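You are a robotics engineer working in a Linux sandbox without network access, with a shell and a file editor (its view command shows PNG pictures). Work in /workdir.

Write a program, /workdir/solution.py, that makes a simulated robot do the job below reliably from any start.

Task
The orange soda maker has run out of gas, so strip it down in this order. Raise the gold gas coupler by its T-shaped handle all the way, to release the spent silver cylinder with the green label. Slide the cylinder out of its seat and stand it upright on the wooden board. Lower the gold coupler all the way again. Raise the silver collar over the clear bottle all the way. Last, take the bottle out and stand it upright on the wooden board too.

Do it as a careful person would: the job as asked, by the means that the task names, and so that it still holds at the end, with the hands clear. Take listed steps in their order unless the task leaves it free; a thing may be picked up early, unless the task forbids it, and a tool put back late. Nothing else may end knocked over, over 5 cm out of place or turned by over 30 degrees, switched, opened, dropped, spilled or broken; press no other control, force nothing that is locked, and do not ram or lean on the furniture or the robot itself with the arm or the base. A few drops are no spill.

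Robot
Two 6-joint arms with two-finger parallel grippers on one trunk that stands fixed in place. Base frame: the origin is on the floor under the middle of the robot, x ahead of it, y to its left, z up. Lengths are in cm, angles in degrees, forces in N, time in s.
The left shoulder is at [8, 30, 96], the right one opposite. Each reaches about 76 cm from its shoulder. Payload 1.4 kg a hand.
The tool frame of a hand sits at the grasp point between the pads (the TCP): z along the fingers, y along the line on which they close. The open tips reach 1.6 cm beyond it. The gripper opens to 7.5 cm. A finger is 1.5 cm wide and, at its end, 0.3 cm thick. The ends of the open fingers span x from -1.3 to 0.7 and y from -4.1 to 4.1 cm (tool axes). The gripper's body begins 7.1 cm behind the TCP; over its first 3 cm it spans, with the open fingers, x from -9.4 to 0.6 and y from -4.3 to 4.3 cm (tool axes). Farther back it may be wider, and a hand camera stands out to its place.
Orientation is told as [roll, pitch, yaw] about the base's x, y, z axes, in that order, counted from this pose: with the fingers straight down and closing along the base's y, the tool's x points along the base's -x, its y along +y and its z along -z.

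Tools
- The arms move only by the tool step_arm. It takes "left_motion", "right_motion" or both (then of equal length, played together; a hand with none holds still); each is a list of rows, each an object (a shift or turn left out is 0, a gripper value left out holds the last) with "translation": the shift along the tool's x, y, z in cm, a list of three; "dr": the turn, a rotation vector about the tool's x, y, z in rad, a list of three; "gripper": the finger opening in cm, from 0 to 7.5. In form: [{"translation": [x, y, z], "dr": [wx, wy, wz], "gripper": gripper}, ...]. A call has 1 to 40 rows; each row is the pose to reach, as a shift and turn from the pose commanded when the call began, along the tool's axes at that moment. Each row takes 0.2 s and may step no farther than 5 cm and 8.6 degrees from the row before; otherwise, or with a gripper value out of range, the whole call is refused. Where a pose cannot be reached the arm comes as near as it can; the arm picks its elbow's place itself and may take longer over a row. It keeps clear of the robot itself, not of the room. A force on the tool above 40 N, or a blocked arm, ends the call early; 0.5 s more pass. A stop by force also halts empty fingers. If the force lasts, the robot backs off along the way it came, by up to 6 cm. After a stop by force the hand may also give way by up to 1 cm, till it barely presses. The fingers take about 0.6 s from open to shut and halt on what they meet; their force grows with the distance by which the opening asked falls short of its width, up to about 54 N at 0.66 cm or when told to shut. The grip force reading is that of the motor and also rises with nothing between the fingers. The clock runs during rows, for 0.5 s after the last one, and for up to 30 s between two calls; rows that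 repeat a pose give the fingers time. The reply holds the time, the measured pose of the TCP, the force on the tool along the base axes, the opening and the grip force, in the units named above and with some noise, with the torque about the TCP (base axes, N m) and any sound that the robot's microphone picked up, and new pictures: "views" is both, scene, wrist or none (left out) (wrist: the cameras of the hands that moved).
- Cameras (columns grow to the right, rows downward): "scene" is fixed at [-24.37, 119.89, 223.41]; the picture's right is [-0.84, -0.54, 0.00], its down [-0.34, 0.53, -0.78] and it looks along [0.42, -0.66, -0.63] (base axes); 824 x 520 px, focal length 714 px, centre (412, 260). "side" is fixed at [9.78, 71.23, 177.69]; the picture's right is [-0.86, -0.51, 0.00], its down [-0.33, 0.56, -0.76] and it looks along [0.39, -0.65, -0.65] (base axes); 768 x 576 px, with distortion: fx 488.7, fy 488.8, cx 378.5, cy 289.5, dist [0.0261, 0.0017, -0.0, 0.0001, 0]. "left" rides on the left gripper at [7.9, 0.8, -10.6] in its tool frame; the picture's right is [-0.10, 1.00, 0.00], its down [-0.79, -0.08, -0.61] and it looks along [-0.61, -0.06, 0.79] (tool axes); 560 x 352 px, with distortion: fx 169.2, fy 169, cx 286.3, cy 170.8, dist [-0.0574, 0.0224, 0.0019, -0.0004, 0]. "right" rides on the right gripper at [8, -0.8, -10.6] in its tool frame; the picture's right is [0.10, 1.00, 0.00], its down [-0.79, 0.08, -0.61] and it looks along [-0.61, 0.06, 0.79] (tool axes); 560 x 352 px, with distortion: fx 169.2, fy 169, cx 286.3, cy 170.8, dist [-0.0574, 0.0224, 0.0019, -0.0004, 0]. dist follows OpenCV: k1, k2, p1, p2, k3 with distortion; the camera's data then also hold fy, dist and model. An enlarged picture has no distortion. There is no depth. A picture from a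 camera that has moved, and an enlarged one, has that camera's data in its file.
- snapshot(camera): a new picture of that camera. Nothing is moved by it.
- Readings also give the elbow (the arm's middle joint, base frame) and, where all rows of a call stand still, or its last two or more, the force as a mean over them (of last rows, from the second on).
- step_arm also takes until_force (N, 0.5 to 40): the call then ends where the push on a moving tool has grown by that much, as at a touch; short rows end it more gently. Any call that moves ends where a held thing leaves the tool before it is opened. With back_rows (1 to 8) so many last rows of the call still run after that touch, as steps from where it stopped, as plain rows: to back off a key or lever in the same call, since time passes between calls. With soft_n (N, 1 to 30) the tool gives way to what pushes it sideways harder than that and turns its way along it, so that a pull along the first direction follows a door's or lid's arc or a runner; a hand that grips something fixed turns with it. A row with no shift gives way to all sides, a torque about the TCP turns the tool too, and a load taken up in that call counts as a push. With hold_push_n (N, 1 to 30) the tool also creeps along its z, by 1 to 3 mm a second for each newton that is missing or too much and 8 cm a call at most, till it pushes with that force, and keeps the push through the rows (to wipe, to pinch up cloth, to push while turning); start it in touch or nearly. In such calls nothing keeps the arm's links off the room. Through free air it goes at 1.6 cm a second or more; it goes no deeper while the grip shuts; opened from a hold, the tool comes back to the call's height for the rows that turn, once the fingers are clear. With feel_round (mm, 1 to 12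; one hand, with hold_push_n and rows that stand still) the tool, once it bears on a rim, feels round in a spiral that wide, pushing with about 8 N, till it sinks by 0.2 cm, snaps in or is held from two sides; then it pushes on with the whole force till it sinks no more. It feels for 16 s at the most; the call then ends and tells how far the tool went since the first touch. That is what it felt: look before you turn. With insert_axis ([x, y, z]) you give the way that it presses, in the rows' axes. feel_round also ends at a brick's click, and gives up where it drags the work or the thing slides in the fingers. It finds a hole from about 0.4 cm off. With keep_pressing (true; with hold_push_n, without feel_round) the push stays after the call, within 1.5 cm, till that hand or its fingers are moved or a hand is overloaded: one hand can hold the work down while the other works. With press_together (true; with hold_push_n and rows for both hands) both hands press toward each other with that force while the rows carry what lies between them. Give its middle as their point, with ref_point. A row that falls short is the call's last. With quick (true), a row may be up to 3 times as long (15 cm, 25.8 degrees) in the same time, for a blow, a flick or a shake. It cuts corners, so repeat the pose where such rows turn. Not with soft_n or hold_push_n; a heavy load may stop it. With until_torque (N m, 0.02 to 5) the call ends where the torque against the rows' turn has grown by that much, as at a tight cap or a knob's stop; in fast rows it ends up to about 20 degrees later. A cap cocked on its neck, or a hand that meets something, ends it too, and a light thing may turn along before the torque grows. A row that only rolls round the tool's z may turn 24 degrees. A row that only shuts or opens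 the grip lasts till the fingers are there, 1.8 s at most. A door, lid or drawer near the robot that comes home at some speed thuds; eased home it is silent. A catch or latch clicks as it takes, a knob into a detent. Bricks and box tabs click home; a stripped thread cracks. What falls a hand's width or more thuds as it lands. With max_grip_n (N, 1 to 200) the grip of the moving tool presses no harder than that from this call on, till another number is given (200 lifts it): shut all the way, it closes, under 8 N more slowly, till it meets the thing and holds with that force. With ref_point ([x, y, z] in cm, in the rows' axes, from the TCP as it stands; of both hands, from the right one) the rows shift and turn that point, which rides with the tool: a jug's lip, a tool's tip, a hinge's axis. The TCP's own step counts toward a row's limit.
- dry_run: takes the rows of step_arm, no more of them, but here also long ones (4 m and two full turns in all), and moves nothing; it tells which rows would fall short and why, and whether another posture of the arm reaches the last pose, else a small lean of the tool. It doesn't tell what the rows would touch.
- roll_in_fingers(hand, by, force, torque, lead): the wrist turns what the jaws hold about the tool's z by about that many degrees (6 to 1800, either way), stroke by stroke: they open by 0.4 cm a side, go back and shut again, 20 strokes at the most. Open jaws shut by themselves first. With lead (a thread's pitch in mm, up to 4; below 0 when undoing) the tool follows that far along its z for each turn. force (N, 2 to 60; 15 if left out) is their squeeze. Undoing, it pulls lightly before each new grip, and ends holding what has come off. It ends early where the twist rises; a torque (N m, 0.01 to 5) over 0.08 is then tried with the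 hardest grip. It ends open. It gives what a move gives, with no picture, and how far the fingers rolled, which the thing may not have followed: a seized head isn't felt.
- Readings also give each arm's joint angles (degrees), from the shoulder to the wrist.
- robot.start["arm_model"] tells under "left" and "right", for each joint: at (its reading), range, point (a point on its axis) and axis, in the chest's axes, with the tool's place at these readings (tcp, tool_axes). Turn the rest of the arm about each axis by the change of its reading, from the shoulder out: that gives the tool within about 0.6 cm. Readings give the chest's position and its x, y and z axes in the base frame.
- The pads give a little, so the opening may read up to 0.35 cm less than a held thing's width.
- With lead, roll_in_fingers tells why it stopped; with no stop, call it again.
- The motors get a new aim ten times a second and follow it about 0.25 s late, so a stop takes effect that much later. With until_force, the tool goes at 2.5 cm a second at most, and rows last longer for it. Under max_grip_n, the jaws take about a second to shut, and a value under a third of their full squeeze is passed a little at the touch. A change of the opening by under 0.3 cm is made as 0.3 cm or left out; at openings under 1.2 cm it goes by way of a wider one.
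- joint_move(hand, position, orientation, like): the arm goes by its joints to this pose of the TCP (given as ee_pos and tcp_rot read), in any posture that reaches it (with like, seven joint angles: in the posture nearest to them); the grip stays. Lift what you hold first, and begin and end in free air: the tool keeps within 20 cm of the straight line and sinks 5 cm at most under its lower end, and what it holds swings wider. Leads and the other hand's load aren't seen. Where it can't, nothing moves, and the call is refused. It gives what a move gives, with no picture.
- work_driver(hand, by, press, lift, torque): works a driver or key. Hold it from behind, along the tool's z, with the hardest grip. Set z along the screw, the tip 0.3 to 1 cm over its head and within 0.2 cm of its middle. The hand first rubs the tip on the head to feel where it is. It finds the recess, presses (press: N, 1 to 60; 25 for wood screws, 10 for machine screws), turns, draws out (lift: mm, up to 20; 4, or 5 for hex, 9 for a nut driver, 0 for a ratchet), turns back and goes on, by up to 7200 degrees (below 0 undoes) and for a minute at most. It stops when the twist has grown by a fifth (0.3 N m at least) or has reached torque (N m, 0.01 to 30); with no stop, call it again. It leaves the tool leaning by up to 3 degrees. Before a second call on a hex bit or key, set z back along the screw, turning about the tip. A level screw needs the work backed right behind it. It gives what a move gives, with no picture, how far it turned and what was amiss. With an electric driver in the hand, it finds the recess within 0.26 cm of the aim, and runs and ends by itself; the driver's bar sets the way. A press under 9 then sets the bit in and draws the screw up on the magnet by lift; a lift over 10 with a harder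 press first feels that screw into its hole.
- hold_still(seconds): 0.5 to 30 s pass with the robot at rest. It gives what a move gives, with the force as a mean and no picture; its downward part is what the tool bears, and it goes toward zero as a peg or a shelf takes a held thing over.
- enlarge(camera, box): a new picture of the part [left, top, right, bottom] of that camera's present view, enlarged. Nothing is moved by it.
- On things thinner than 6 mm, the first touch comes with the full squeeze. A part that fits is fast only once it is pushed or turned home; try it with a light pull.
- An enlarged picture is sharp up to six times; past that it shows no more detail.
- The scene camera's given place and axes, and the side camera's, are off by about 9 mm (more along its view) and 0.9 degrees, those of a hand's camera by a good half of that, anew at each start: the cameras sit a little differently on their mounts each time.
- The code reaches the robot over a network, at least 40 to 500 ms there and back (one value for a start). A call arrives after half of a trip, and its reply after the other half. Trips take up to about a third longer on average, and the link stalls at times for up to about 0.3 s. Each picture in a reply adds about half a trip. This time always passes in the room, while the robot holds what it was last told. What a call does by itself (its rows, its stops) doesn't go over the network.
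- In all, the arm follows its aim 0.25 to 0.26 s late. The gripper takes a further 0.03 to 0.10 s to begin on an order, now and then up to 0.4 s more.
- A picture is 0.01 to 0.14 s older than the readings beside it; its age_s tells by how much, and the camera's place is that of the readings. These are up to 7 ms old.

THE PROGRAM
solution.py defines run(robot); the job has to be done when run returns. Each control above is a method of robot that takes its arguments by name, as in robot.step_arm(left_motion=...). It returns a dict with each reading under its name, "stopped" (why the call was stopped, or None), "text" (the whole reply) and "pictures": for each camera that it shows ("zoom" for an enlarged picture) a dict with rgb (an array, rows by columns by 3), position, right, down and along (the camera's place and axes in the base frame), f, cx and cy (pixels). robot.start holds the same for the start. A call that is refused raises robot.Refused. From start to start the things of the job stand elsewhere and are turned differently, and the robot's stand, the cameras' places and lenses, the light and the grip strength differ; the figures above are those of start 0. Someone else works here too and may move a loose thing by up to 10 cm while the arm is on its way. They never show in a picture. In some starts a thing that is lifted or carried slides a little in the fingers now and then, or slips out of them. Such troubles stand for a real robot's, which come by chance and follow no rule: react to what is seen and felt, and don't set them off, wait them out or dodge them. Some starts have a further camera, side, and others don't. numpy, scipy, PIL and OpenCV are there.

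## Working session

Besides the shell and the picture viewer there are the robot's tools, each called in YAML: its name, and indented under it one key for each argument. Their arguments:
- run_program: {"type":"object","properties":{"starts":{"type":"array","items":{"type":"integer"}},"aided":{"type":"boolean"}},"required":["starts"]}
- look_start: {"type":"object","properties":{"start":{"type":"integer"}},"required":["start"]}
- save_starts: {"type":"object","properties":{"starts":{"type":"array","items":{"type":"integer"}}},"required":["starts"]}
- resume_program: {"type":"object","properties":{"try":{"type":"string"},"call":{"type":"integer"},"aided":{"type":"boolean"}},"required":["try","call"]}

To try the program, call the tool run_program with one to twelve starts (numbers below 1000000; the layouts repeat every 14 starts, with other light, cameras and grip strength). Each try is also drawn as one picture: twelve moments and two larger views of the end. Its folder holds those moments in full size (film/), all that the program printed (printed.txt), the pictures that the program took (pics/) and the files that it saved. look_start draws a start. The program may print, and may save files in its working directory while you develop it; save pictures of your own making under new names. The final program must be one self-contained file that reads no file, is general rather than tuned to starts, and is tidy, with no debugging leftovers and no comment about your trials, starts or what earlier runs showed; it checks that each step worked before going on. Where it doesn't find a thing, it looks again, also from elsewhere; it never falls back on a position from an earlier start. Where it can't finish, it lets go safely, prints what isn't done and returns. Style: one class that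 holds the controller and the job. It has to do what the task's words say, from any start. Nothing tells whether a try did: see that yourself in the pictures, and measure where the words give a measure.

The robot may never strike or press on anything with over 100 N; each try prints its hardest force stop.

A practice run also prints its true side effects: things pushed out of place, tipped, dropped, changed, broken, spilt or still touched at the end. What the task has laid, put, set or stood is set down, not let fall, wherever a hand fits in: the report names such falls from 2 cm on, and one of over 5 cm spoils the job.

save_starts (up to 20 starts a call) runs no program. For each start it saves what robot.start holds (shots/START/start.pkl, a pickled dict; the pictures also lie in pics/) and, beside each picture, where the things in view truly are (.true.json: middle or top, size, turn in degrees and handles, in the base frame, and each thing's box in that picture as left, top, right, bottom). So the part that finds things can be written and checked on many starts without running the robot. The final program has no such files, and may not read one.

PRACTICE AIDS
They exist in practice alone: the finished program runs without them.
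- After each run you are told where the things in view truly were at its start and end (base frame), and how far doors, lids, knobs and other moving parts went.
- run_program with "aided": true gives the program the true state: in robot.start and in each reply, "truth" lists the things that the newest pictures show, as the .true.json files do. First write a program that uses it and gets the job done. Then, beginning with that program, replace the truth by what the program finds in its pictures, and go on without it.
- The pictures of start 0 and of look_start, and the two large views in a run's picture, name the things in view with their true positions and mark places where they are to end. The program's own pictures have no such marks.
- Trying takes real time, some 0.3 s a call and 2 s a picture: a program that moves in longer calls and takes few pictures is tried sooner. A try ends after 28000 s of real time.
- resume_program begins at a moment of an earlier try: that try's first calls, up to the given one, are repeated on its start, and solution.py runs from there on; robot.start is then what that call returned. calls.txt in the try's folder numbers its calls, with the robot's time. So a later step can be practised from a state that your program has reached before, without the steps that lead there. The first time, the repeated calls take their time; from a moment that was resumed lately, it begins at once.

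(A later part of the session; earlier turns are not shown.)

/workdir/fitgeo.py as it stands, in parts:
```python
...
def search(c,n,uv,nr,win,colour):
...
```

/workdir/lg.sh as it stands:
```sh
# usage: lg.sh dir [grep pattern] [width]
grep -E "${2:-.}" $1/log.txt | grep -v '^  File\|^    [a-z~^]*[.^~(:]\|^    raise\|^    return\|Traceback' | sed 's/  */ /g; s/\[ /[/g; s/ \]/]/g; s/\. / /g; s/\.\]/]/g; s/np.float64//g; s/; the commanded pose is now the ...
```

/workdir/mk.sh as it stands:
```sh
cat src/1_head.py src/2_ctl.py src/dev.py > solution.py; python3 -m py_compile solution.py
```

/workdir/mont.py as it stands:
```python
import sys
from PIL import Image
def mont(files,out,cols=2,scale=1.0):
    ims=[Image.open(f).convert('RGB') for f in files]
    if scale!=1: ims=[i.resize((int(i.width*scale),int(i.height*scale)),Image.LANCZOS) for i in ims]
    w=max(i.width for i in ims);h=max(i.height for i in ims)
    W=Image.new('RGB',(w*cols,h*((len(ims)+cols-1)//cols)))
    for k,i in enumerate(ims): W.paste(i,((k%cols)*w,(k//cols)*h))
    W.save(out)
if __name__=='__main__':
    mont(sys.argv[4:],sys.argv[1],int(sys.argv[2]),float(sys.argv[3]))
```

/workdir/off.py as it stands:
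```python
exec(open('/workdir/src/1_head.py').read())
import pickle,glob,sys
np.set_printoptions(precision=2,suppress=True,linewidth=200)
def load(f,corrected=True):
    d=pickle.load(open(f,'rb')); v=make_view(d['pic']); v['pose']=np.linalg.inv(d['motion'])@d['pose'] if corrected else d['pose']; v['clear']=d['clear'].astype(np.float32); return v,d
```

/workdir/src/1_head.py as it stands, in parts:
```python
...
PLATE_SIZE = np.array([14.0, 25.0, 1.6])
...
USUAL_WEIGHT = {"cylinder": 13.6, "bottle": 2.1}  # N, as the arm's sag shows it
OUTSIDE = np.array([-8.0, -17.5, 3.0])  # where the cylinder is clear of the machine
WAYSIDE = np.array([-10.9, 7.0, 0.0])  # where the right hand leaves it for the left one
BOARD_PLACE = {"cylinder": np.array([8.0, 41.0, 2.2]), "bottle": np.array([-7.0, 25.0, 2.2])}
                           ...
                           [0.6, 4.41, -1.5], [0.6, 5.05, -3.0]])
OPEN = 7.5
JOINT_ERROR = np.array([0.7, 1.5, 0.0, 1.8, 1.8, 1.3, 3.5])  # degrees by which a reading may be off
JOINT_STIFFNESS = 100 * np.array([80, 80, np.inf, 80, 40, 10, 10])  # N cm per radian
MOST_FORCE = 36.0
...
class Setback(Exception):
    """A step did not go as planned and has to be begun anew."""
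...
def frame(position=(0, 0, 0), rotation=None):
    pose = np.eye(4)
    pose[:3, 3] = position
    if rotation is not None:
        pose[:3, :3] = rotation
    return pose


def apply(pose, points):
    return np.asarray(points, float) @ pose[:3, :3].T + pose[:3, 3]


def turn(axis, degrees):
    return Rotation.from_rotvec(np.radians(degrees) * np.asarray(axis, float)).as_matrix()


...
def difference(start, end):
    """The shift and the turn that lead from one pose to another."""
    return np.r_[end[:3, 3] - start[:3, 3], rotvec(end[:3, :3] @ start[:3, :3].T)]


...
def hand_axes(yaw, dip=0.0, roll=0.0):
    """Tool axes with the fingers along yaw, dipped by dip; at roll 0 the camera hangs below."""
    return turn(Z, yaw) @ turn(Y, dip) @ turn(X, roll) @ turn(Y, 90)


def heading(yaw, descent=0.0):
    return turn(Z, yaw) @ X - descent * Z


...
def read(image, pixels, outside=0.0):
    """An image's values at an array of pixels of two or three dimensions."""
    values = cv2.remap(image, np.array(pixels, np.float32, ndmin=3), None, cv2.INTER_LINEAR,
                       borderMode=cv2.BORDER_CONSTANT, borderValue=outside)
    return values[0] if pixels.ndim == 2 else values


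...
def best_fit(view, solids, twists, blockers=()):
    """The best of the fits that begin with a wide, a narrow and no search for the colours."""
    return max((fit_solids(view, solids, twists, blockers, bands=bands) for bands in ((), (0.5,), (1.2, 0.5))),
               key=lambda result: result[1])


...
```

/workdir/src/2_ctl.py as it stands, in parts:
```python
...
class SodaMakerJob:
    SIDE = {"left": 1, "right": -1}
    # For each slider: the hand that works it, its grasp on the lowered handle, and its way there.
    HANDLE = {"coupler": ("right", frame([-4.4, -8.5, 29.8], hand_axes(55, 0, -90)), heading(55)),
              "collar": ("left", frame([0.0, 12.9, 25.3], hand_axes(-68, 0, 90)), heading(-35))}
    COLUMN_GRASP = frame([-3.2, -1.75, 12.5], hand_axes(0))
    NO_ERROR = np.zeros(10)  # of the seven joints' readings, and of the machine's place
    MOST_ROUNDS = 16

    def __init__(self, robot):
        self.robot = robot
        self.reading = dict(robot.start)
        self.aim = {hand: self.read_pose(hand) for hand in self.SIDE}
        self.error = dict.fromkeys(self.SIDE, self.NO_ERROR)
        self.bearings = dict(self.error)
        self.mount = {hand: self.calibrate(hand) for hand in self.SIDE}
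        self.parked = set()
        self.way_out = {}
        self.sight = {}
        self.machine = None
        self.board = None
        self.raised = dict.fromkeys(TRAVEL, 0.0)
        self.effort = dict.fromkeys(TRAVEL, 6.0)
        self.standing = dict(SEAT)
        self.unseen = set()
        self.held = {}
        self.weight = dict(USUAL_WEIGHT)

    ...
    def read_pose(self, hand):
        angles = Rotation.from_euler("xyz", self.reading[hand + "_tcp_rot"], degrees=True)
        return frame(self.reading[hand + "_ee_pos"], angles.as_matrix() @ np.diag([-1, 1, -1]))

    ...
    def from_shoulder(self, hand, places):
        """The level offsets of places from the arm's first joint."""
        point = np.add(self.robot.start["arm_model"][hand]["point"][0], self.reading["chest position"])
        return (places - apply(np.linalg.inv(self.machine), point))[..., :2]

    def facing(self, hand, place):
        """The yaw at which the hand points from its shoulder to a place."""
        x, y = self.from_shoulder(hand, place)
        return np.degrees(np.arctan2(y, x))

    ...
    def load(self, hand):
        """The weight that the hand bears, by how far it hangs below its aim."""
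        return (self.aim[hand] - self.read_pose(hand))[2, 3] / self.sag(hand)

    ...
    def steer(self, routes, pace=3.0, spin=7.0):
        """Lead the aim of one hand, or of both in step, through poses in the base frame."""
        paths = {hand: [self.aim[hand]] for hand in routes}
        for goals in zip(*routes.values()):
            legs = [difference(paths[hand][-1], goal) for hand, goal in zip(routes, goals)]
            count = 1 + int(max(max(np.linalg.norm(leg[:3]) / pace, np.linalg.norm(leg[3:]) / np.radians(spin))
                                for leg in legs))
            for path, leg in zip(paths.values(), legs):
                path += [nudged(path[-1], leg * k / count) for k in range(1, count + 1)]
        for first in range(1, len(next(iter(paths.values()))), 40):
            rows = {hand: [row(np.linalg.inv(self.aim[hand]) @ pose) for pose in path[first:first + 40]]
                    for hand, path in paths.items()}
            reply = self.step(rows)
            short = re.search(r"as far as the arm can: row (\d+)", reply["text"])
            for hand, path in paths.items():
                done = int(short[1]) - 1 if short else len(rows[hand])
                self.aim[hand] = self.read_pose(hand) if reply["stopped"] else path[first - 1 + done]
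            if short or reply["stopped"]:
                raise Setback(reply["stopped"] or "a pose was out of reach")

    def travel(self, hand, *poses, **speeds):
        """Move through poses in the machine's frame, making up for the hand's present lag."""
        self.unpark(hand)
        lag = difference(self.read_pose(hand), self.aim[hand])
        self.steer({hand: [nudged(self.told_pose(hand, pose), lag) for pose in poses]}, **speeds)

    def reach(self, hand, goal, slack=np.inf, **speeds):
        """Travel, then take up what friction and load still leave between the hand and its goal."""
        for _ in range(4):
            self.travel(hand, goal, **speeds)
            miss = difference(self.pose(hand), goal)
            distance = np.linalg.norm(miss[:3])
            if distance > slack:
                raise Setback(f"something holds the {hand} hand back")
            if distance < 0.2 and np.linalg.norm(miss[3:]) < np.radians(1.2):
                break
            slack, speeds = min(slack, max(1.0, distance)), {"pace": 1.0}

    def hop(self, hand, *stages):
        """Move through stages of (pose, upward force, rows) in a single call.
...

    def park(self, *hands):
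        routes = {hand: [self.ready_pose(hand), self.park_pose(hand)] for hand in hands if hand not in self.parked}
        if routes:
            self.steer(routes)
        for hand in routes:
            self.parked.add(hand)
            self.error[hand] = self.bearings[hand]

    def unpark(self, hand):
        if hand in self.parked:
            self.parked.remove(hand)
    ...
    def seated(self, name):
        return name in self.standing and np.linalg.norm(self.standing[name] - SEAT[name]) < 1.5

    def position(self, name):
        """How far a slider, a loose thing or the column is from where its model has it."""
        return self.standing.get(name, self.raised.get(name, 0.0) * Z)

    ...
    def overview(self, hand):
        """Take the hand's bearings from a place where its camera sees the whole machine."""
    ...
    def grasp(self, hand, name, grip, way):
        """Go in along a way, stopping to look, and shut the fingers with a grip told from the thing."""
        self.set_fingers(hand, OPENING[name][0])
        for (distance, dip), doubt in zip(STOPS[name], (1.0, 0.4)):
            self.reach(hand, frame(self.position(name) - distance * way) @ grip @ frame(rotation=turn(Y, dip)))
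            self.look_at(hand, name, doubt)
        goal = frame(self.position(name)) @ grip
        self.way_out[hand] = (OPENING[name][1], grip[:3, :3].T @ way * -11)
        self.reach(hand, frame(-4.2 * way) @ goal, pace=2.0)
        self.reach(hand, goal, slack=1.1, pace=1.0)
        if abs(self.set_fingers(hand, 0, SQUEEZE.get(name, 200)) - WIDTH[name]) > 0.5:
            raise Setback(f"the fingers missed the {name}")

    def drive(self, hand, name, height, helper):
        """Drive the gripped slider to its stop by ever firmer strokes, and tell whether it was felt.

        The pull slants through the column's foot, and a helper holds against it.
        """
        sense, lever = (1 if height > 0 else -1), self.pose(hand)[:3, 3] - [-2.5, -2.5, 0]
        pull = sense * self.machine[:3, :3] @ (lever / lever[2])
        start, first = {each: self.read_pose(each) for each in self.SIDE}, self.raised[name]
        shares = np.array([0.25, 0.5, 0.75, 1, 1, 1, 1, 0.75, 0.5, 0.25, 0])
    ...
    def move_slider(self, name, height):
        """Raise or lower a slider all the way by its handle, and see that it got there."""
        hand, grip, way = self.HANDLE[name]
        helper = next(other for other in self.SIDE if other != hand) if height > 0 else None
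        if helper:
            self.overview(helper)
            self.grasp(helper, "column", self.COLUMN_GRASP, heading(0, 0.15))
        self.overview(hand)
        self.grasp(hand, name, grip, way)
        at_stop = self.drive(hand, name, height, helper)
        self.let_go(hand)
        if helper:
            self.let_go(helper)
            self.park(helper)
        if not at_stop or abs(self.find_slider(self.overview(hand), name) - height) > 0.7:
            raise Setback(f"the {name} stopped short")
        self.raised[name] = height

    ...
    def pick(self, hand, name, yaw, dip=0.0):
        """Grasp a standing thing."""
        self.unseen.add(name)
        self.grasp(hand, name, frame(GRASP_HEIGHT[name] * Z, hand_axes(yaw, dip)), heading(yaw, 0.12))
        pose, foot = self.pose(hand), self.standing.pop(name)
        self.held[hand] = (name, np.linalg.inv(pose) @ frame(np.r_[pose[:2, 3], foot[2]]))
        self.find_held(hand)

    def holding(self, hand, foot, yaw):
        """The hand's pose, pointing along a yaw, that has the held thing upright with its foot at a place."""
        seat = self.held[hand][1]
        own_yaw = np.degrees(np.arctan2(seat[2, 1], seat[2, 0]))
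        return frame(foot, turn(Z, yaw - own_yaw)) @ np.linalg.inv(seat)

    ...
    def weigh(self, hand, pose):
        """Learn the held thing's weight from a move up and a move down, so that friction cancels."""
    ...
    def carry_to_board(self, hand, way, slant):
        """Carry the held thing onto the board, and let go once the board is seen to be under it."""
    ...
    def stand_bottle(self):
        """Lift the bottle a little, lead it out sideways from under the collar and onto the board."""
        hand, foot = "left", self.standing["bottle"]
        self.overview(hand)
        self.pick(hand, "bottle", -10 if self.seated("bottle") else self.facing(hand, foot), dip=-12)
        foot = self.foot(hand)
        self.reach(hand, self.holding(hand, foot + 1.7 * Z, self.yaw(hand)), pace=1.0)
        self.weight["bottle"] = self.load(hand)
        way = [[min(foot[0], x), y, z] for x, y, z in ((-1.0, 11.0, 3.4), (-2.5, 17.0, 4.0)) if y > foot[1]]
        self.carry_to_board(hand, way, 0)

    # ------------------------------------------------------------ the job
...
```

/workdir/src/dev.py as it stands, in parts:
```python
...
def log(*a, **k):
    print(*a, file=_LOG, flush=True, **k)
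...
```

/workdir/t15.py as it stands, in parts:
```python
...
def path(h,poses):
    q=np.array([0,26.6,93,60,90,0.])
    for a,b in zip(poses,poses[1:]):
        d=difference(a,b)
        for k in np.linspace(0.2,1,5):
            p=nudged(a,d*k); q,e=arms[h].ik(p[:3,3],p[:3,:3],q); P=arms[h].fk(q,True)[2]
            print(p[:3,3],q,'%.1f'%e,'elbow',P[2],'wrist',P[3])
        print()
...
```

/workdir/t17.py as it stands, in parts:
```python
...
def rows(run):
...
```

View /workdir/a.png

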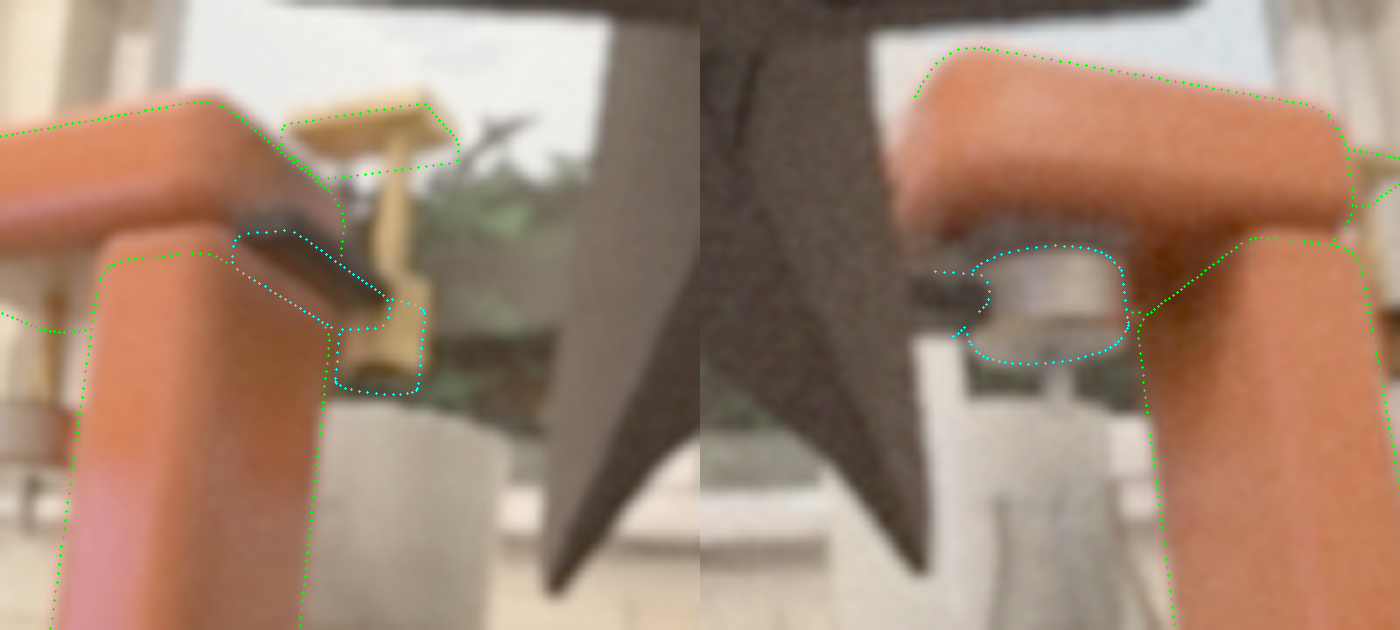

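```bash
cd /workdir && cp src/2_ctl.py src/2_ctl_v4.py && python3 - <<'E'
import re
p='src/2_ctl.py'; s=open(p).read()
def rep(a,b):
    global s
    assert s.count(a)==1,(s.count(a),a)
    s=s.replace(a,b)
rep('''    COLUMN_GRASP = frame([-3.2, -1.75, 12.5], hand_axes(0))
''','')
rep('''        self.parked = set()
        self.way_out''','''        self.parked = set()
        self.adrift = set()
        self.way_out''')
rep('''            for hand, path in paths.items():
                done = int(short[1]) - 1 if short else len(rows[hand])
                self.aim[hand] = self.read_pose(hand) if reply["stopped"] else path[first - 1 + done]
            if short or reply["stopped"]:
''','''            for hand, path in paths.items():
                done = int(short[1]) if short else len(rows[hand])
                self.aim[hand] = self.read_pose(hand) if reply["stopped"] else path[first - 1 + done]
            if short or reply["stopped"]:
                self.adrift.update(paths)
''')
rep('''    def reach(self, hand, goal, slack=np.inf, **speeds):
        """Travel, then take up what friction and load still leave between the hand and its goal."""
        for _ in range(4):
            self.travel(hand, goal, **speeds)
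            miss = difference(self.pose(hand), goal)
            distance = np.linalg.norm(miss[:3])
            if distance > slack:
                raise Setback(f"something holds the {hand} hand back")
            if distance < 0.2 and np.linalg.norm(miss[3:]) < np.radians(1.2):
                break
            slack, speeds = min(slack, max(1.0, distance)), {"pace": 1.0}
''','''    def reach(self, hand, goal, within=(0.2, 0.3), slack=np.inf, **speeds):
        """Travel, then take up what friction and load leave of the way, on the level and in height."""
        for _ in range(4):
            self.travel(hand, goal, **speeds)
            miss = difference(self.pose(hand), goal)
            level = np.linalg.norm(miss[:2])
            if level > slack:
                raise Setback(f"something holds the {hand} hand back")
            if level < within[0] and abs(miss[2]) < within[1] and np.linalg.norm(miss[3:]) < np.radians(1.5):
                break
            slack, speeds = min(slack, max(1.2, level)), {"pace": 1.0}
''')
rep('''        for hand in routes:
            self.parked.add(hand)
            self.error[hand] = self.bearings[hand]
''','''        for hand in routes:
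            self.parked.add(hand)
            self.error[hand] = self.bearings[hand]
            if hand in self.adrift:
                self.anchor(hand)
''')
rep('''    def park(self, *hands):''','''    def anchor(self, hand):
        """Command the parked hand's pose outright, since a stop leaves its aim only roughly known."""
        pose = self.aim[hand]
        angles = Rotation.from_matrix(pose[:3, :3] @ np.diag([-1, 1, -1])).as_euler("xyz", degrees=True)
        self.reading.update(self.robot.joint_move(hand=hand, position=pose[:3, 3].tolist(), orientation=angles.tolist(),
                                                  like=list(self.reading[hand + "_joint angles"])))
        self.adrift.remove(hand)

    def park(self, *hands):''')
rep('''            self.reach(hand, frame(self.position(name) - distance * way) @ grip @ frame(rotation=turn(Y, dip)))
''','''            stop = frame(self.position(name) - distance * way) @ grip @ frame(rotation=turn(Y, dip))
            self.reach(hand, stop, within=(0.7, 0.9))
''')
rep('''        self.reach(hand, frame(-4.2 * way) @ goal, pace=2.0)
''','''        self.reach(hand, frame(-4.2 * way) @ goal, within=(0.3, 0.6), pace=2.0)
''')
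rep('''    def drive(self, hand''','''    def hold_column(self, hand):
        """Grasp the machine's column: straight on, unless the arm would have to stretch for that."""
        for yaw in -self.SIDE[hand] * np.arange(0, 21, 5):
            grip = frame(COLUMN_HOLD, hand_axes(yaw))
            if np.linalg.norm(self.from_shoulder(hand, apply(grip, -HAND_LENGTH * Z))) < WRIST_REACH:
                break
        self.overview(hand)
        self.grasp(hand, "column", grip, heading(yaw, 0.15))

    def drive(self, hand''')
rep('''            self.overview(helper)
            self.grasp(helper, "column", self.COLUMN_GRASP, heading(0, 0.15))
''','''            self.hold_column(helper)
''')
rep('''- height) > 0.7:''','''- height) > 0.9:''')
rep('''        """Lift the bottle a little, lead it out sideways from under the collar and onto the board."""
        hand, foot = "left", self.standing["bottle"]
        self.overview(hand)
        self.pick(hand, "bottle", -10 if self.seated("bottle") else self.facing(hand, foot), dip=-12)
        foot = self.foot(hand)
        self.reach(hand, self.holding(hand, foot + 1.7 * Z, self.yaw(hand)), pace=1.0)
        self.weight["bottle"] = self.load(hand)
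        way = [[min(foot[0], x), y, z] for x, y, z in ((-1.0, 11.0, 3.4), (-2.5, 17.0, 4.0)) if y > foot[1]]
        self.carry_to_board(hand, way, 0)
''','''        """Draw the bottle out from under the collar, barely lifted, and carry it onto the board."""
        hand, foot = "left", self.standing["bottle"]
        yaw = -10 if foot[1] < PLATE_SIZE[1] / 2 else self.facing(hand, foot)
        self.overview(hand)
        self.pick(hand, "bottle", yaw, dip=-12)
        foot, weight = self.foot(hand), USUAL_WEIGHT["bottle"]
        x, y = min(foot[0], BOTTLE_OUT[0]), max(foot[1], BOTTLE_OUT[1])
        out = self.holding(hand, [x, y, BOTTLE_OUT[2]], yaw)
        self.hop(hand, (self.holding(hand, foot + 0.4 * Z, yaw), weight, 3),
                 (self.holding(hand, [x, y, foot[2] + 0.8], yaw), weight, 6), (out, weight, 2))
        self.weigh(hand, out)
        self.carry_to_board(hand, [[x, max(y, 16.0), BOTTLE_OUT[2] + 0.4]], 0)
''')
open(p,'w').write(s)
p='src/1_head.py'; s=open(p).read()
rep('''WAYSIDE = ''','''BOTTLE_OUT = np.array([-4.4, 8.8, 3.5])  # where the bottle is clear of the collar
COLUMN_HOLD = np.array([-3.2, -1.75, 12.5])
WAYSIDE = ''')
rep('''OPEN = 7.5
''','''OPEN = 7.5
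HAND_LENGTH, WRIST_REACH = 16.7, 57.0
''')
open(p,'w').write(s)
E
sh mk.sh && python3 -c "import ast;ast.parse(open('solution.py').read())" && sh lg.sh runs/026_start12 '^(10[5-9]|11[0-3]) |thing1[123]|>> (pick|carry|put)|drive' 230 | sed 's/cp [-0-9.]* col [-0-9.]*//; s/bot\[.*//'
```

```text
>> drive right coupler 5.2 left @38
 done drive True {'coupler': (5.33), 'collar': 0.0} {'coupler': 18.0, 'collar': 6.0} | m[63 -9.6]t0 y-2  cyl[-0 -8.5 1.6]t0 
>> pick right cylinder 54.6 @63
>> carry right [-10.9 7 0] 65 @83
>> pick left cylinder -64.1 @92
105 204s l n5 [-11.3 7.1 14.7] [-64 0 0] lag [0.1 -0.3 -0.4] F[-7 4 -1] w7.48 | m[62.9 -9.6]t0 y-2  cyl[-11.2 6.7 -0]t0 
106 205s l n1 [-11.4 6.9 14.4] [-64 0 0] lag [0.2 -0.2 -0.4] F[-5 3 -1] w7.48 | m[62.9 -9.6]t0 y-2  cyl[-11.2 6.7 -0]t0 
107 206s l n1 [-11.5 6.8 14.4] [-64 0 0] lag [0.2 -0.1 -0.4] F[-2 2 0] w5.75 | m[62.9 -9.6]t0 y-2  cyl[-11.1 6.7 -0]t0 
108 208s l n1 [-11.5 6.8 14.4] [-64 0 0] lag [0.2 -0.1 -0.4] F[-2 2 0] w5.75 | m[62.9 -9.6]t0 y-2  cyl[-11.1 6.7 -0]t0 
>> carry left [2.8 40.6 2.2] -40.9 @108
109 211s l n39 [-12.8 8 27.9] [-63 -10 8] lag [16.4 32 -11.9] F[-3 1 -2] w0.00 !! stopped in row 11 (left hand): the held thing left the tool | m[62.9 -9.6]t0 y-2  cyl[-12 7.5 0.1]t2 
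>> put_down left @109
110 212s l n1 [-12.8 8 27.9] [-63 -10 8] lag [0 0 -0] F[-2 0 -1] w0.00 | m[62.9 -9.6]t0 y-2  cyl[-12.5 7.4 -0]t0 
111 213s l n1 [-12.8 8 27.9] [-63 -10 8] lag [-0 0 -0] F[-2 1 -1] w7.45 | m[62.9 -9.6]t0 y-2  cyl[-12.5 7.5 -0]t0 
112 216s l n8 [-17.7 17.5 27.4] [-62 -9 8] lag [-0.3 0.2 -0] F[4 -2 1] w7.45 | m[62.9 -9.6]t0 y-2  cyl[-12.4 7.5 -0]t0 
113 222s l n26 [-52.5 72.9 10.2] [79 58 -4] lag [0.1 0.6 -0.2] F[0 -5 -3] w7.45 | m[62.9 -9.6]t0 y-2  cyl[-12.4 7.5 -0]t0 
 thing115_36 cylinder at [-12.3 7.6 0] q0.81 true [-12.4 7.5 -0] 1.0s
>> pick left cylinder -64.2 @115
>> carry left [2.8 40.6 2.2] -40.9 @128
 thing139_48 cylinder at [1.5 40 2.2] q0.81 true [1.6 39.9 2.2] 1.0s
>> drive right coupler 0.0 @158
 done drive True {'coupler': (0.02), 'collar': 0.0} {'coupler': 21.0, 'collar': 6.0} | m[63.2 -9.4]t0 y-1  cyl[2 39.6 2.2]t0 
>> drive left collar 4.5 right @202
 done drive True {'coupler': 0.0, 'collar': (4.92)} {'coupler': 21.0, 'collar': 27.0} | m[62.8 -8]t1 y0  cyl[3.1 38.2 1.9]t0 
>> pick left bottle -10 @228
>> carry left [-7 24.6 2.2] -17.2 @248
```

run_program:
  starts: [22,25,21,14,15,16]
  aided: true

```text
start 22: the program ran to its end; ended at 389 s after 199 calls; force stops 1, the hardest at 40 N; side effects: none; picture: runs/027_start22/film.png
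truly, at the start (base frame, cm): gas coupler middle [60.7, -22.5, 121.3], slid to -0.0 (shut 0.0, open 5.2); gas cylinder middle [63.0, -22.5, 106.2], turned 180.0 degrees; wooden board middle [60.6, 20.7, 92.1], turned -90.0 degrees; soda maker collar middle [63.0, -6.6, 116.6], slid to 4.5 (shut 0.0, open 4.5); soda bottle middle [63.0, -7.8, 103.8], turned 180.0 degrees; milk jug middle [65.3, 47.1, 96.0], turned -80.0 degrees; dish cloth middle [58.2, -58.2, 91.1], its own corners [[48.8, -48.4, 91.1], [48.3, -67.1, 91.1], [67.1, -67.7, 91.1], [67.6, -49.1, 91.1]], 100% lying open; cutlery drawer middle [70.7, 18.0, 77.1], slid to 0.0 (shut 0.0, open 41.0); soda maker middle [63.0, -14.0, 109.5], turned 180.0 degrees; candle drawer middle [70.4, -47.0, 76.9], slid to 0.0 (shut 0.0, open 41.0); ice drawer middle [73.0, -48.0, 95.5], slid to 0.0 (shut 0.0, open 14.0); ice button middle [67.5, -42.0, 113.0], slid to -0.0 (shut 0.0, open 0.2); wrapping drawer middle [70.7, 18.0, 61.2], slid to 0.0 (shut 0.0, open 41.0)
truly, at the end (base frame, cm): gas coupler middle [60.5, -21.4, 121.3], slid to -0.0 (shut 0.0, open 5.2); gas cylinder middle [66.3, 25.6, 106.8], turned -151.0 degrees; wooden board middle [60.6, 20.7, 92.1], turned -90.0 degrees; soda maker collar middle [62.7, -5.5, 121.1], slid to 0.01 (shut 0.0, open 4.5); soda bottle middle [56.5, 12.2, 104.4], turned 171.0 degrees
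truly, parts that move: gas coupler slides from 0 (shut) to 52 (open) mm: -0 at the start, -0 to 52 on the way, -0 at the end; soda maker collar slides from 0 (shut) to 45 (open) mm: 45 at the start, 0 to 45 on the way, 0.1 at the end; cutlery drawer slides from 0 (shut) to 410 (open) mm: 0 at the start, 0 to 0 on the way, 0 at the end; candle drawer slides from 0 (shut) to 410 (open) mm: 0 at the start, 0 to 0 on the way, 0 at the end; ice drawer slides from 0 (shut) to 140 (open) mm: 0 at the start, 0 to 0 on the way, 0 at the end; ice button slides from 0 (shut) to 2 (open) mm: -0 at the start, -0 to -0 on the way, -0 at the end; wrapping drawer slides from 0 (shut) to 410 (open) mm: 0 at the start, 0 to 0 on the way, 0 at the end; fizz button slides from 0 (shut) to 2 (open) mm: -0 at the start, -0 to -0 on the way, -0 at the end
The soda maker is stripped down.

start 25: the program ran to its end; ended at 386 s after 203 calls; force stops 0; side effects: none; picture: runs/027_start25/film.png
truly, at the start (base frame, cm): gas coupler middle [60.7, -12.5, 121.3], slid to -0.0 (shut 0.0, open 5.2); gas cylinder middle [63.0, -12.5, 106.2], turned 180.0 degrees; wooden board middle [64.9, 28.8, 92.1], turned 94.0 degrees; soda maker collar middle [63.0, 3.4, 116.6], slid to 4.5 (shut 0.0, open 4.5); soda bottle middle [63.0, 2.2, 103.8], turned 180.0 degrees; dish cloth middle [58.2, -48.2, 91.1], its own corners [[48.8, -38.4, 91.1], [48.3, -57.1, 91.1], [67.1, -57.7, 91.1], [67.6, -39.1, 91.1]], 100% lying open; cutlery drawer middle [70.7, 28.0, 77.1], slid to 0.0 (shut 0.0, open 41.0); candle drawer middle [70.4, -37.0, 76.9], slid to 0.0 (shut 0.0, open 41.0); ice drawer middle [73.0, -38.0, 95.5], slid to 0.0 (shut 0.0, open 14.0); ice button middle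 [67.5, -32.0, 113.0], slid to -0.0 (shut 0.0, open 0.2); milk jug middle [65.3, 57.1, 96.0], turned -80.0 degrees; soda maker middle [63.0, -4.0, 109.5], turned 180.0 degrees; wrapping drawer middle [70.7, 28.0, 61.2], slid to 0.0 (shut 0.0, open 41.0); ice maker middle [84.0, -38.0, 104.5], turned -90.0 degrees
truly, at the end (base frame, cm): gas coupler middle [61.4, -11.2, 121.3], slid to -0.0 (shut 0.0, open 5.2); gas cylinder middle [67.4, 34.5, 106.8], turned -157.0 degrees; wooden board middle [64.9, 28.8, 92.1], turned 94.0 degrees; soda maker collar middle [62.7, 4.9, 121.1], slid to 0.01 (shut 0.0, open 4.5); soda bottle middle [59.4, 21.6, 104.4], turned -180.0 degrees
truly, parts that move: gas coupler slides from 0 (shut) to 52 (open) mm: -0 at the start, -0 to 52 on the way, -0 at the end; soda maker collar slides from 0 (shut) to 45 (open) mm: 45 at the start, -0 to 45 on the way, 0.1 at the end; cutlery drawer slides from 0 (shut) to 410 (open) mm: 0 at the start, 0 to 0 on the way, 0 at the end; candle drawer slides from 0 (shut) to 410 (open) mm: 0 at the start, 0 to 0 on the way, 0 at the end; ice drawer slides from 0 (shut) to 140 (open) mm: 0 at the start, 0 to 0 on the way, 0 at the end; ice button slides from 0 (shut) to 2 (open) mm: -0 at the start, -0 to -0 on the way, -0 at the end; wrapping drawer slides from 0 (shut) to 410 (open) mm: 0 at the start, 0 to 0 on the way, 0 at the end; fizz button slides from 0 (shut) to 2 (open) mm: -0 at the start, -0 to -0 on the way, -0 at the end
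The soda maker is stripped down.

start 21: the program ran to its end; ended at 376 s after 193 calls; force stops 0; side effects: none; picture: runs/027_start21/film.png
truly, at the start (base frame, cm): gas coupler middle [60.7, -17.5, 121.3], slid to -0.0 (shut 0.0, open 5.2); gas cylinder middle [63.0, -17.5, 106.2], turned 180.0 degrees; wooden board middle [62.2, 28.1, 92.1], turned 179.0 degrees; soda maker collar middle [63.0, -1.6, 116.6], slid to 4.5 (shut 0.0, open 4.5); soda bottle middle [63.0, -2.8, 103.8], turned 180.0 degrees; dish cloth middle [58.2, -53.2, 91.1], its own corners [[48.8, -43.4, 91.1], [48.3, -62.1, 91.1], [67.1, -62.7, 91.1], [67.6, -44.1, 91.1]], 100% lying open; candle drawer middle [70.4, -42.0, 76.9], slid to 0.0 (shut 0.0, open 41.0); ice drawer middle [73.0, -43.0, 95.5], slid to 0.0 (shut 0.0, open 14.0); ice button middle [67.5, -37.0, 113.0], slid to -0.0 (shut 0.0, open 0.2); soda maker middle [63.0, -9.0, 109.5], turned 180.0 degrees; milk jug middle [65.3, 52.1, 96.0], turned -80.0 degrees; cutlery drawer middle [70.7, 23.0, 77.1], slid to 0.0 (shut 0.0, open 41.0)
truly, at the end (base frame, cm): gas coupler middle [61.1, -17.7, 121.3], slid to -0.0 (shut 0.0, open 5.2); gas cylinder middle [70.0, 29.7, 106.8], turned -148.0 degrees; wooden board middle [62.2, 28.1, 92.1], turned 179.0 degrees; soda maker collar middle [63.1, -1.7, 121.1], slid to 0.01 (shut 0.0, open 4.5); soda bottle middle [56.3, 22.1, 104.4], turned 180.0 degrees
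truly, parts that move: gas coupler slides from 0 (shut) to 52 (open) mm: -0 at the start, -0 to 52 on the way, -0 at the end; soda maker collar slides from 0 (shut) to 45 (open) mm: 45 at the start, 0 to 45 on the way, 0.1 at the end; candle drawer slides from 0 (shut) to 410 (open) mm: 0 at the start, 0 to 0 on the way, 0 at the end; ice drawer slides from 0 (shut) to 140 (open) mm: 0 at the start, 0 to 0 on the way, 0 at the end; ice button slides from 0 (shut) to 2 (open) mm: -0 at the start, -0 to -0 on the way, -0 at the end; cutlery drawer slides from 0 (shut) to 410 (open) mm: 0 at the start, 0 to 0 on the way, 0 at the end; fizz button slides from 0 (shut) to 2 (open) mm: -0 at the start, -0 to -0 on the way, -0 at the end; froth button slides from 0 (shut) to 2 (open) mm: -0 at the start, -0 to -0 on the way, -0 at the end
The soda maker is stripped down.

start 14: the program ran to its end; ended at 413 s after 200 calls; force stops 1, the hardest at 40 N; side effects: none; picture: runs/027_start14/film.png
truly, at the start (base frame, cm): gas coupler middle [60.7, -12.5, 121.3], slid to -0.0 (shut 0.0, open 5.2); gas cylinder middle [63.0, -12.5, 106.2], turned 180.0 degrees; wooden board middle [61.5, 29.6, 92.1], turned 94.0 degrees; soda maker collar middle [63.0, 3.4, 116.6], slid to 4.5 (shut 0.0, open 4.5); soda bottle middle [63.0, 2.2, 103.8], turned 180.0 degrees; dish cloth middle [58.2, -48.2, 91.1], its own corners [[48.8, -38.4, 91.1], [48.3, -57.1, 91.1], [67.1, -57.7, 91.1], [67.6, -39.1, 91.1]], 100% lying open; cutlery drawer middle [70.7, 28.0, 77.1], slid to 0.0 (shut 0.0, open 41.0); candle drawer middle [70.4, -37.0, 76.9], slid to 0.0 (shut 0.0, open 41.0); ice drawer middle [73.0, -38.0, 95.5], slid to 0.0 (shut 0.0, open 14.0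); ice button middle [67.5, -32.0, 113.0], slid to -0.0 (shut 0.0, open 0.2); milk jug middle [65.3, 57.1, 96.0], turned -80.0 degrees; soda maker middle [63.0, -4.0, 109.5], turned 180.0 degrees; wrapping drawer middle [70.7, 28.0, 61.2], slid to 0.0 (shut 0.0, open 41.0); ice maker middle [84.0, -38.0, 104.5], turned -90.0 degrees
truly, at the end (base frame, cm): gas coupler middle [60.1, -11.4, 121.3], slid to -0.0 (shut 0.0, open 5.2); gas cylinder middle [67.3, 34.9, 106.8], turned -158.0 degrees; wooden board middle [61.5, 29.6, 92.1], turned 94.0 degrees; soda maker collar middle [63.0, 4.4, 121.1], slid to 0.01 (shut 0.0, open 4.5); soda bottle middle [56.6, 22.0, 104.4], turned -178.0 degrees
truly, parts that move: gas coupler slides from 0 (shut) to 52 (open) mm: -0 at the start, -0 to 52 on the way, -0 at the end; soda maker collar slides from 0 (shut) to 45 (open) mm: 45 at the start, -0 to 45 on the way, 0.1 at the end; cutlery drawer slides from 0 (shut) to 410 (open) mm: 0 at the start, 0 to 0 on the way, 0 at the end; candle drawer slides from 0 (shut) to 410 (open) mm: 0 at the start, 0 to 0 on the way, 0 at the end; ice drawer slides from 0 (shut) to 140 (open) mm: 0 at the start, 0 to 0 on the way, 0 at the end; ice button slides from 0 (shut) to 2 (open) mm: -0 at the start, -0 to -0 on the way, -0 at the end; wrapping drawer slides from 0 (shut) to 410 (open) mm: 0 at the start, 0 to 0 on the way, 0 at the end; fizz button slides from 0 (shut) to 2 (open) mm: -0 at the start, -0 to -0 on the way, -0 at the end
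The soda maker is stripped down.

start 15: the program ran to its end; ended at 375 s after 192 calls; force stops 0; side effects: none; picture: runs/027_start15/film.png
truly, at the start (base frame, cm): gas coupler middle [55.7, -17.5, 121.3], slid to -0.0 (shut 0.0, open 5.2); gas cylinder middle [58.0, -17.5, 106.2], turned 180.0 degrees; wooden board middle [56.6, 26.9, 92.1], turned 179.0 degrees; soda maker collar middle [58.0, -1.6, 116.6], slid to 4.5 (shut 0.0, open 4.5); soda bottle middle [58.0, -2.8, 103.8], turned 180.0 degrees; dish cloth middle [53.2, -53.2, 91.1], its own corners [[43.8, -43.4, 91.1], [43.3, -62.1, 91.1], [62.1, -62.7, 91.1], [62.6, -44.1, 91.1]], 100% lying open; cutlery drawer middle [65.7, 23.0, 77.1], slid to 0.0 (shut 0.0, open 41.0); candle drawer middle [65.4, -42.0, 76.9], slid to 0.0 (shut 0.0, open 41.0); ice drawer middle [68.0, -43.0, 95.5], slid to 0.0 (shut 0.0, open 14.0); soda maker middle [58.0, -9.0, 109.5], turned 180.0 degrees; ice button middle [62.5, -37.0, 113.0], slid to -0.0 (shut 0.0, open 0.2); milk jug middle [60.3, 52.1, 96.0], turned -80.0 degrees; wrapping drawer middle [65.7, 23.0, 61.2], slid to 0.0 (shut 0.0, open 41.0)
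truly, at the end (base frame, cm): gas coupler middle [56.2, -16.9, 121.3], slid to -0.0 (shut 0.0, open 5.2); gas cylinder middle [67.7, 30.0, 106.8], turned -152.0 degrees; wooden board middle [56.6, 26.9, 92.1], turned 179.0 degrees; soda maker collar middle [58.8, -1.0, 121.1], slid to 0.01 (shut 0.0, open 4.5); soda bottle middle [52.5, 21.8, 104.4], turned 178.0 degrees; dish cloth middle [53.2, -53.2, 91.1], its own corners [[43.8, -43.4, 91.1], [43.3, -62.1, 91.1], [62.1, -62.7, 91.1], [62.6, -44.1, 91.1]], 100% lying open
truly, parts that move: gas coupler slides from 0 (shut) to 52 (open) mm: -0 at the start, -0 to 52 on the way, -0 at the end; soda maker collar slides from 0 (shut) to 45 (open) mm: 45 at the start, -0 to 45 on the way, 0.1 at the end; cutlery drawer slides from 0 (shut) to 410 (open) mm: 0 at the start, 0 to 0 on the way, 0 at the end; candle drawer slides from 0 (shut) to 410 (open) mm: 0 at the start, 0 to 0 on the way, 0 at the end; ice drawer slides from 0 (shut) to 140 (open) mm: 0 at the start, 0 to 0 on the way, 0 at the end; ice button slides from 0 (shut) to 2 (open) mm: -0 at the start, -0 to -0 on the way, -0 at the end; wrapping drawer slides from 0 (shut) to 410 (open) mm: 0 at the start, 0 to 0 on the way, 0 at the end; fizz button slides from 0 (shut) to 2 (open) mm: -0 at the start, -0 to -0 on the way, -0 at the end
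The soda maker is stripped down.

start 16: the program ran to its end; ended at 404 s after 201 calls; force stops 2, the hardest at 40 N; side effects: none; picture: runs/027_start16/film.png
truly, at the start (base frame, cm): gas coupler middle [60.7, -17.5, 121.3], slid to -0.0 (shut 0.0, open 5.2); gas cylinder middle [63.0, -17.5, 106.2], turned 180.0 degrees; wooden board middle [63.0, 23.4, 92.1], turned 2.0 degrees; soda maker collar middle [63.0, -1.6, 116.6], slid to 4.5 (shut 0.0, open 4.5); soda bottle middle [63.0, -2.8, 103.8], turned 180.0 degrees; dish cloth middle [58.2, -53.2, 91.1], its own corners [[48.8, -43.4, 91.1], [48.3, -62.1, 91.1], [67.1, -62.7, 91.1], [67.6, -44.1, 91.1]], 100% lying open; candle drawer middle [70.4, -42.0, 76.9], slid to 0.0 (shut 0.0, open 41.0); ice drawer middle [73.0, -43.0, 95.5], slid to 0.0 (shut 0.0, open 14.0); ice button middle [67.5, -37.0, 113.0], slid to -0.0 (shut 0.0, open 0.2); soda maker middle [63.0, -9.0, 109.5], turned 180.0 degrees; cutlery drawer middle [70.7, 23.0, 77.1], slid to 0.0 (shut 0.0, open 41.0); milk jug middle [65.3, 52.1, 96.0], turned -80.0 degrees
truly, at the end (base frame, cm): gas coupler middle [60.8, -17.8, 121.3], slid to -0.0 (shut 0.0, open 5.2); gas cylinder middle [67.6, 28.9, 106.8], turned -152.0 degrees; wooden board middle [63.0, 23.4, 92.1], turned 1.0 degrees; soda maker collar middle [63.0, -1.8, 121.1], slid to 0.01 (shut 0.0, open 4.5); soda bottle middle [54.9, 17.1, 104.4], turned 175.0 degrees
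truly, parts that move: gas coupler slides from 0 (shut) to 52 (open) mm: -0 at the start, -0 to 52 on the way, -0 at the end; soda maker collar slides from 0 (shut) to 45 (open) mm: 45 at the start, -0 to 45 on the way, 0.1 at the end; candle drawer slides from 0 (shut) to 410 (open) mm: 0 at the start, 0 to 0 on the way, 0 at the end; ice drawer slides from 0 (shut) to 140 (open) mm: 0 at the start, 0 to 0 on the way, 0 at the end; ice button slides from 0 (shut) to 2 (open) mm: -0 at the start, -0 to -0 on the way, -0 at the end; cutlery drawer slides from 0 (shut) to 410 (open) mm: 0 at the start, 0 to 0 on the way, 0 at the end; fizz button slides from 0 (shut) to 2 (open) mm: -0 at the start, -0 to -0 on the way, -0 at the end
The soda maker is stripped down.
```

```bash
cd /workdir && cat > rep.py <<'E'
import re,sys,numpy as np
def vec(s): return np.array([float(v) for v in s.split()])
for d in sys.argv[1:]:
    L=open(d+'/log.txt').read().split('\n'); out=[d.split('/')[-1]]
    phase=''; m0=None; last=None; touches=[]; shares=[]; strokes=0; tilts=[]
    for l in L:
        if l.startswith('>>'):
            w=l.split(); 
            if w[1] in('grasp','drive','carry','release','survey','find_slider','put_down'): phase=w[1]+(':'+w[3][:3] if w[1] in('grasp','drive') else '')
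            if w[1]=='drive': strokes=0
        m=re.search(r'\| m\[(.*?)\]t(\d+) y(-?\d+) cp (\S+) col (\S+) cyl\[(.*?)\]t(\d+) bot\[(.*?)\]t(\d+)',l)
        if m:
            p=vec(m[1])
            if m0 is None: m0=p
            if last is not None and np.linalg.norm(p-last)>.25 and not phase.startswith('drive'): touches.append('%s@%s:%.1f'%(phase,l.split()[0],np.linalg.norm(p-last)))
            last=p; yaw=m[3]
        if re.match(r'\d+ \d+s ',l) and phase.startswith('drive'): strokes+=1
        f=re.match(r'\s+(fit\S+) share (\S+)',l)
        if f: shares.append((float(f[2]),f[1]))
        if 'done drive' in l: out.append('%s%s'%('' if 'True' in l else 'FAIL', re.findall(r"\{'coupler': ([\d.]+), 'collar': ([\d.]+)\}",l.replace('np.float64',''))[-1][int(phase.endswith('col'))].replace('.0','N')))
        if 'done release' in l and m: out.append('rel[%s]'%','.join((m[6] if 'stand_bottle' not in '\n'.join(L[:L.index(l)]) else m[8]).split()))
        if 'done weigh' in l: out.append('w'+'/'.join(re.findall(r': (-?[\d.]+)',l.split('}')[0])))
        t=re.match(r'\s+thing\S+ (\w+) at \[(.*?)\] q(\S+) true \[(.*?)\]',l)
        if t and (float(t[3])<.68 or np.linalg.norm(vec(t[2])-vec(t[4]))>1.2): out.append('%s q%s e%.1f'%(t[1][:3],t[3],np.linalg.norm(vec(t[2])-vec(t[4]))))
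        if l.startswith('!! setback in') and ('move_slider' in l or 'stand_' in l or 'survey' in l): out.append('SETBACK('+l[14:60]+')')
    print(' '.join(out),'| moved',(last-m0).round(1) if last is not None else '','yaw',yaw if last is not None else '','| low',[ '%s:%.2f'%(b[3:6],a) for a,b in sorted(shares)[:3]],'| touch',touches)
E
python3 rep.py runs/025* runs/026* runs/027*
```

```text
025_start3 27N w11.0/2.1 rel[-11.,6.8,-0.] rel[4.4,41.,2.2] 27N 15N rel[-7.8,27.3,2.2] | moved [ 0.6 -0.2] yaw -3 | low ['160:0.51', '157:0.54', '215:0.54'] | touch []
025_start9 21N w12.0/2.1 rel[-10.9,6.4,-0.] rel[5.8,40.,2.2] 21N 15N rel[-6.3,24.4,2.2] | moved [ 0.2 -0.1] yaw 0 | low ['228:0.51', '153:0.52', '118:0.53'] | touch []
026_start10 21N w11.8/2.1 rel[-11.6,7.2,-0.] rel[0.4,39.7,2.2] 21N 30N rel[-7.8,24.9,2.2] | moved [0.3 0.2] yaw 1 | low ['155:0.52', '026:0.53', '120:0.54'] | touch []
026_start11 18N SETBACK(stand_cylinder something holds the right hand ) SETBACK(stand_cylinder something holds the right hand ) w12.9/2.1 rel[-11.7,7.8,-0.] rel[2.7,39.3,2.2] 18N 15N rel[-3.6,24.5,2.2] | moved [0.8 0. ] yaw 0 | low ['164:0.51', '198:0.52', '027:0.54'] | touch ['carry@260:0.4']
026_start12 18N w12.4/2.1 rel[-11.2,6.7,-0.] SETBACK(stand_cylinder stopped in row 11 (left hand): ) rel[1.6,39.9,2.2] 21N 27N rel[-4.4,23.4,2.2] | moved [-0.1  1.2] yaw -1 | low ['174:0.52', '252:0.54', '057:0.57'] | touch ['carry@249:0.3']
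026_start13 18N w13.3/2.1 rel[-11.2,7.2,-0.] rel[5.5,40.1,2.2] 18N 27N rel[0.2,25.9,2.2] | moved [-0.5  1.1] yaw 3 | low ['154:0.55', '028:0.57', '158:0.58'] | touch []
026_start7 27N w12.5/2.1 rel[-11.3,6.5,-0.] rel[1.1,39.6,2.2] 27N 33N rel[-7.7,30.,2.2] | moved [0.1 1.1] yaw 2 | low ['149:0.54', '167:0.54', '122:0.55'] | touch []
026_start8 SETBACK(move_slider a pose was out of reach) SETBACK(move_slider something holds the left hand back) 24N w11.3/2.1 rel[-11.6,6.9,-0.] rel[2.5,39.7,2.2] 24N 18N rel[-7.,24.9,2.2] | moved [ 0.3 -0.8] yaw -2 | low ['050:0.57', '180:0.57', '146:0.58'] | touch []
027_start14 21N w12.3/2.1 rel[-11.2,6.8,-0.] rel[2.8,39.6,2.2] 21N 27N w12.3/2.3 rel[-7.,24.8,2.2] | moved [-0.3  1. ] yaw -2 | low ['013:0.51', '140:0.51', '134:0.53'] | touch []
027_start15 21N w12.8/2.1 rel[-11.4,7.2,-0.] rel[8.,39.7,2.2] 21N 21N w12.8/2.1 rel[-6.7,30.1,2.2] | moved [0.7 0.6] yaw -1 | low ['131:0.50', '045:0.52', '051:0.52'] | touch []
027_start16 27N w12.8/2.1 rel[-11.1,6.9,-0.] rel[3.7,39.2,2.2] 27N 21N w12.8/2.7 rel[-8.1,26.3,2.2] | moved [ 0.  -0.2] yaw 0 | low ['137:0.46', '051:0.49', '194:0.54'] | touch []
027_start21 24N w12.8/2.1 rel[-11.2,7.,-0.] rel[6.5,39.5,2.2] 24N 18N w12.8/2.2 rel[-6.4,31.4,2.2] | moved [ 0.2 -0.2] yaw 1 | low ['101:0.56', '127:0.56', '186:0.58'] | touch []
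027_start22 18N w12.4/2.1 rel[-11.4,6.8,-0.] rel[1.4,39.8,2.2] 18N 21N w12.4/2.5 rel[-6.3,25.1,2.2] | moved [-0.2  1.1] yaw 0 | low ['011:0.55', '021:0.57', '122:0.59'] | touch []
027_start25 21N w12.5/2.1 rel[-11.3,6.6,-0.] rel[3.2,39.3,2.2] 21N 27N w12.5/2.4 rel[-2.1,24.4,2.2] | moved [0.2 1.4] yaw 4 | low ['105:0.56', '128:0.56', '131:0.58'] | touch []
```

```bash
cd /workdir && cat > t25.py <<'E'
exec(open('off.py').read())
rng=np.random.default_rng(0)
fs=[f for f in sorted(glob.glob('runs/027_*/fit*.pkl'))]
rng.shuffle(fs); good=[];bad=[]
for f in fs[:150]:
    v,d=load(f)
    if v['pose'][2,3]>50 or len(d['twists'])!=6: continue
    tcp=v['pose'][:3,3]+13*v['pose'][:3,2]
    for k in range(2):
        u=rng.normal(size=3)*[1,1,.2]; u*=rng.uniform(4,10)/np.linalg.norm(u)
        p=frame(u)
        m,sh=best_fit(dict(v,pose=p@v['pose']),d['solids'],d['twists'],d['blockers'])
        e=np.linalg.norm(apply(np.linalg.inv(p)@m,tcp)-tcp)
        (good if e<1.2 else bad).append(sh)
print(len(good),len(bad)); print('good',np.percentile(good,[0,5,25,50,75])); print('bad',np.percentile(bad,[25,50,75,90,95,99,100]))
E
python3 t25.py; python3 mont.py a.png 2 0.7 runs/027_start16/fit137*.jpg runs/027_start16/fit051*.jpg runs/027_start15/fit131*.jpg runs/027_start14/fit013*.jpg
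```

```text
55 95
good [0.5  0.55 0.58 0.62 0.68]
bad [0.3  0.38 0.48 0.54 0.59 0.62 0.63]
```

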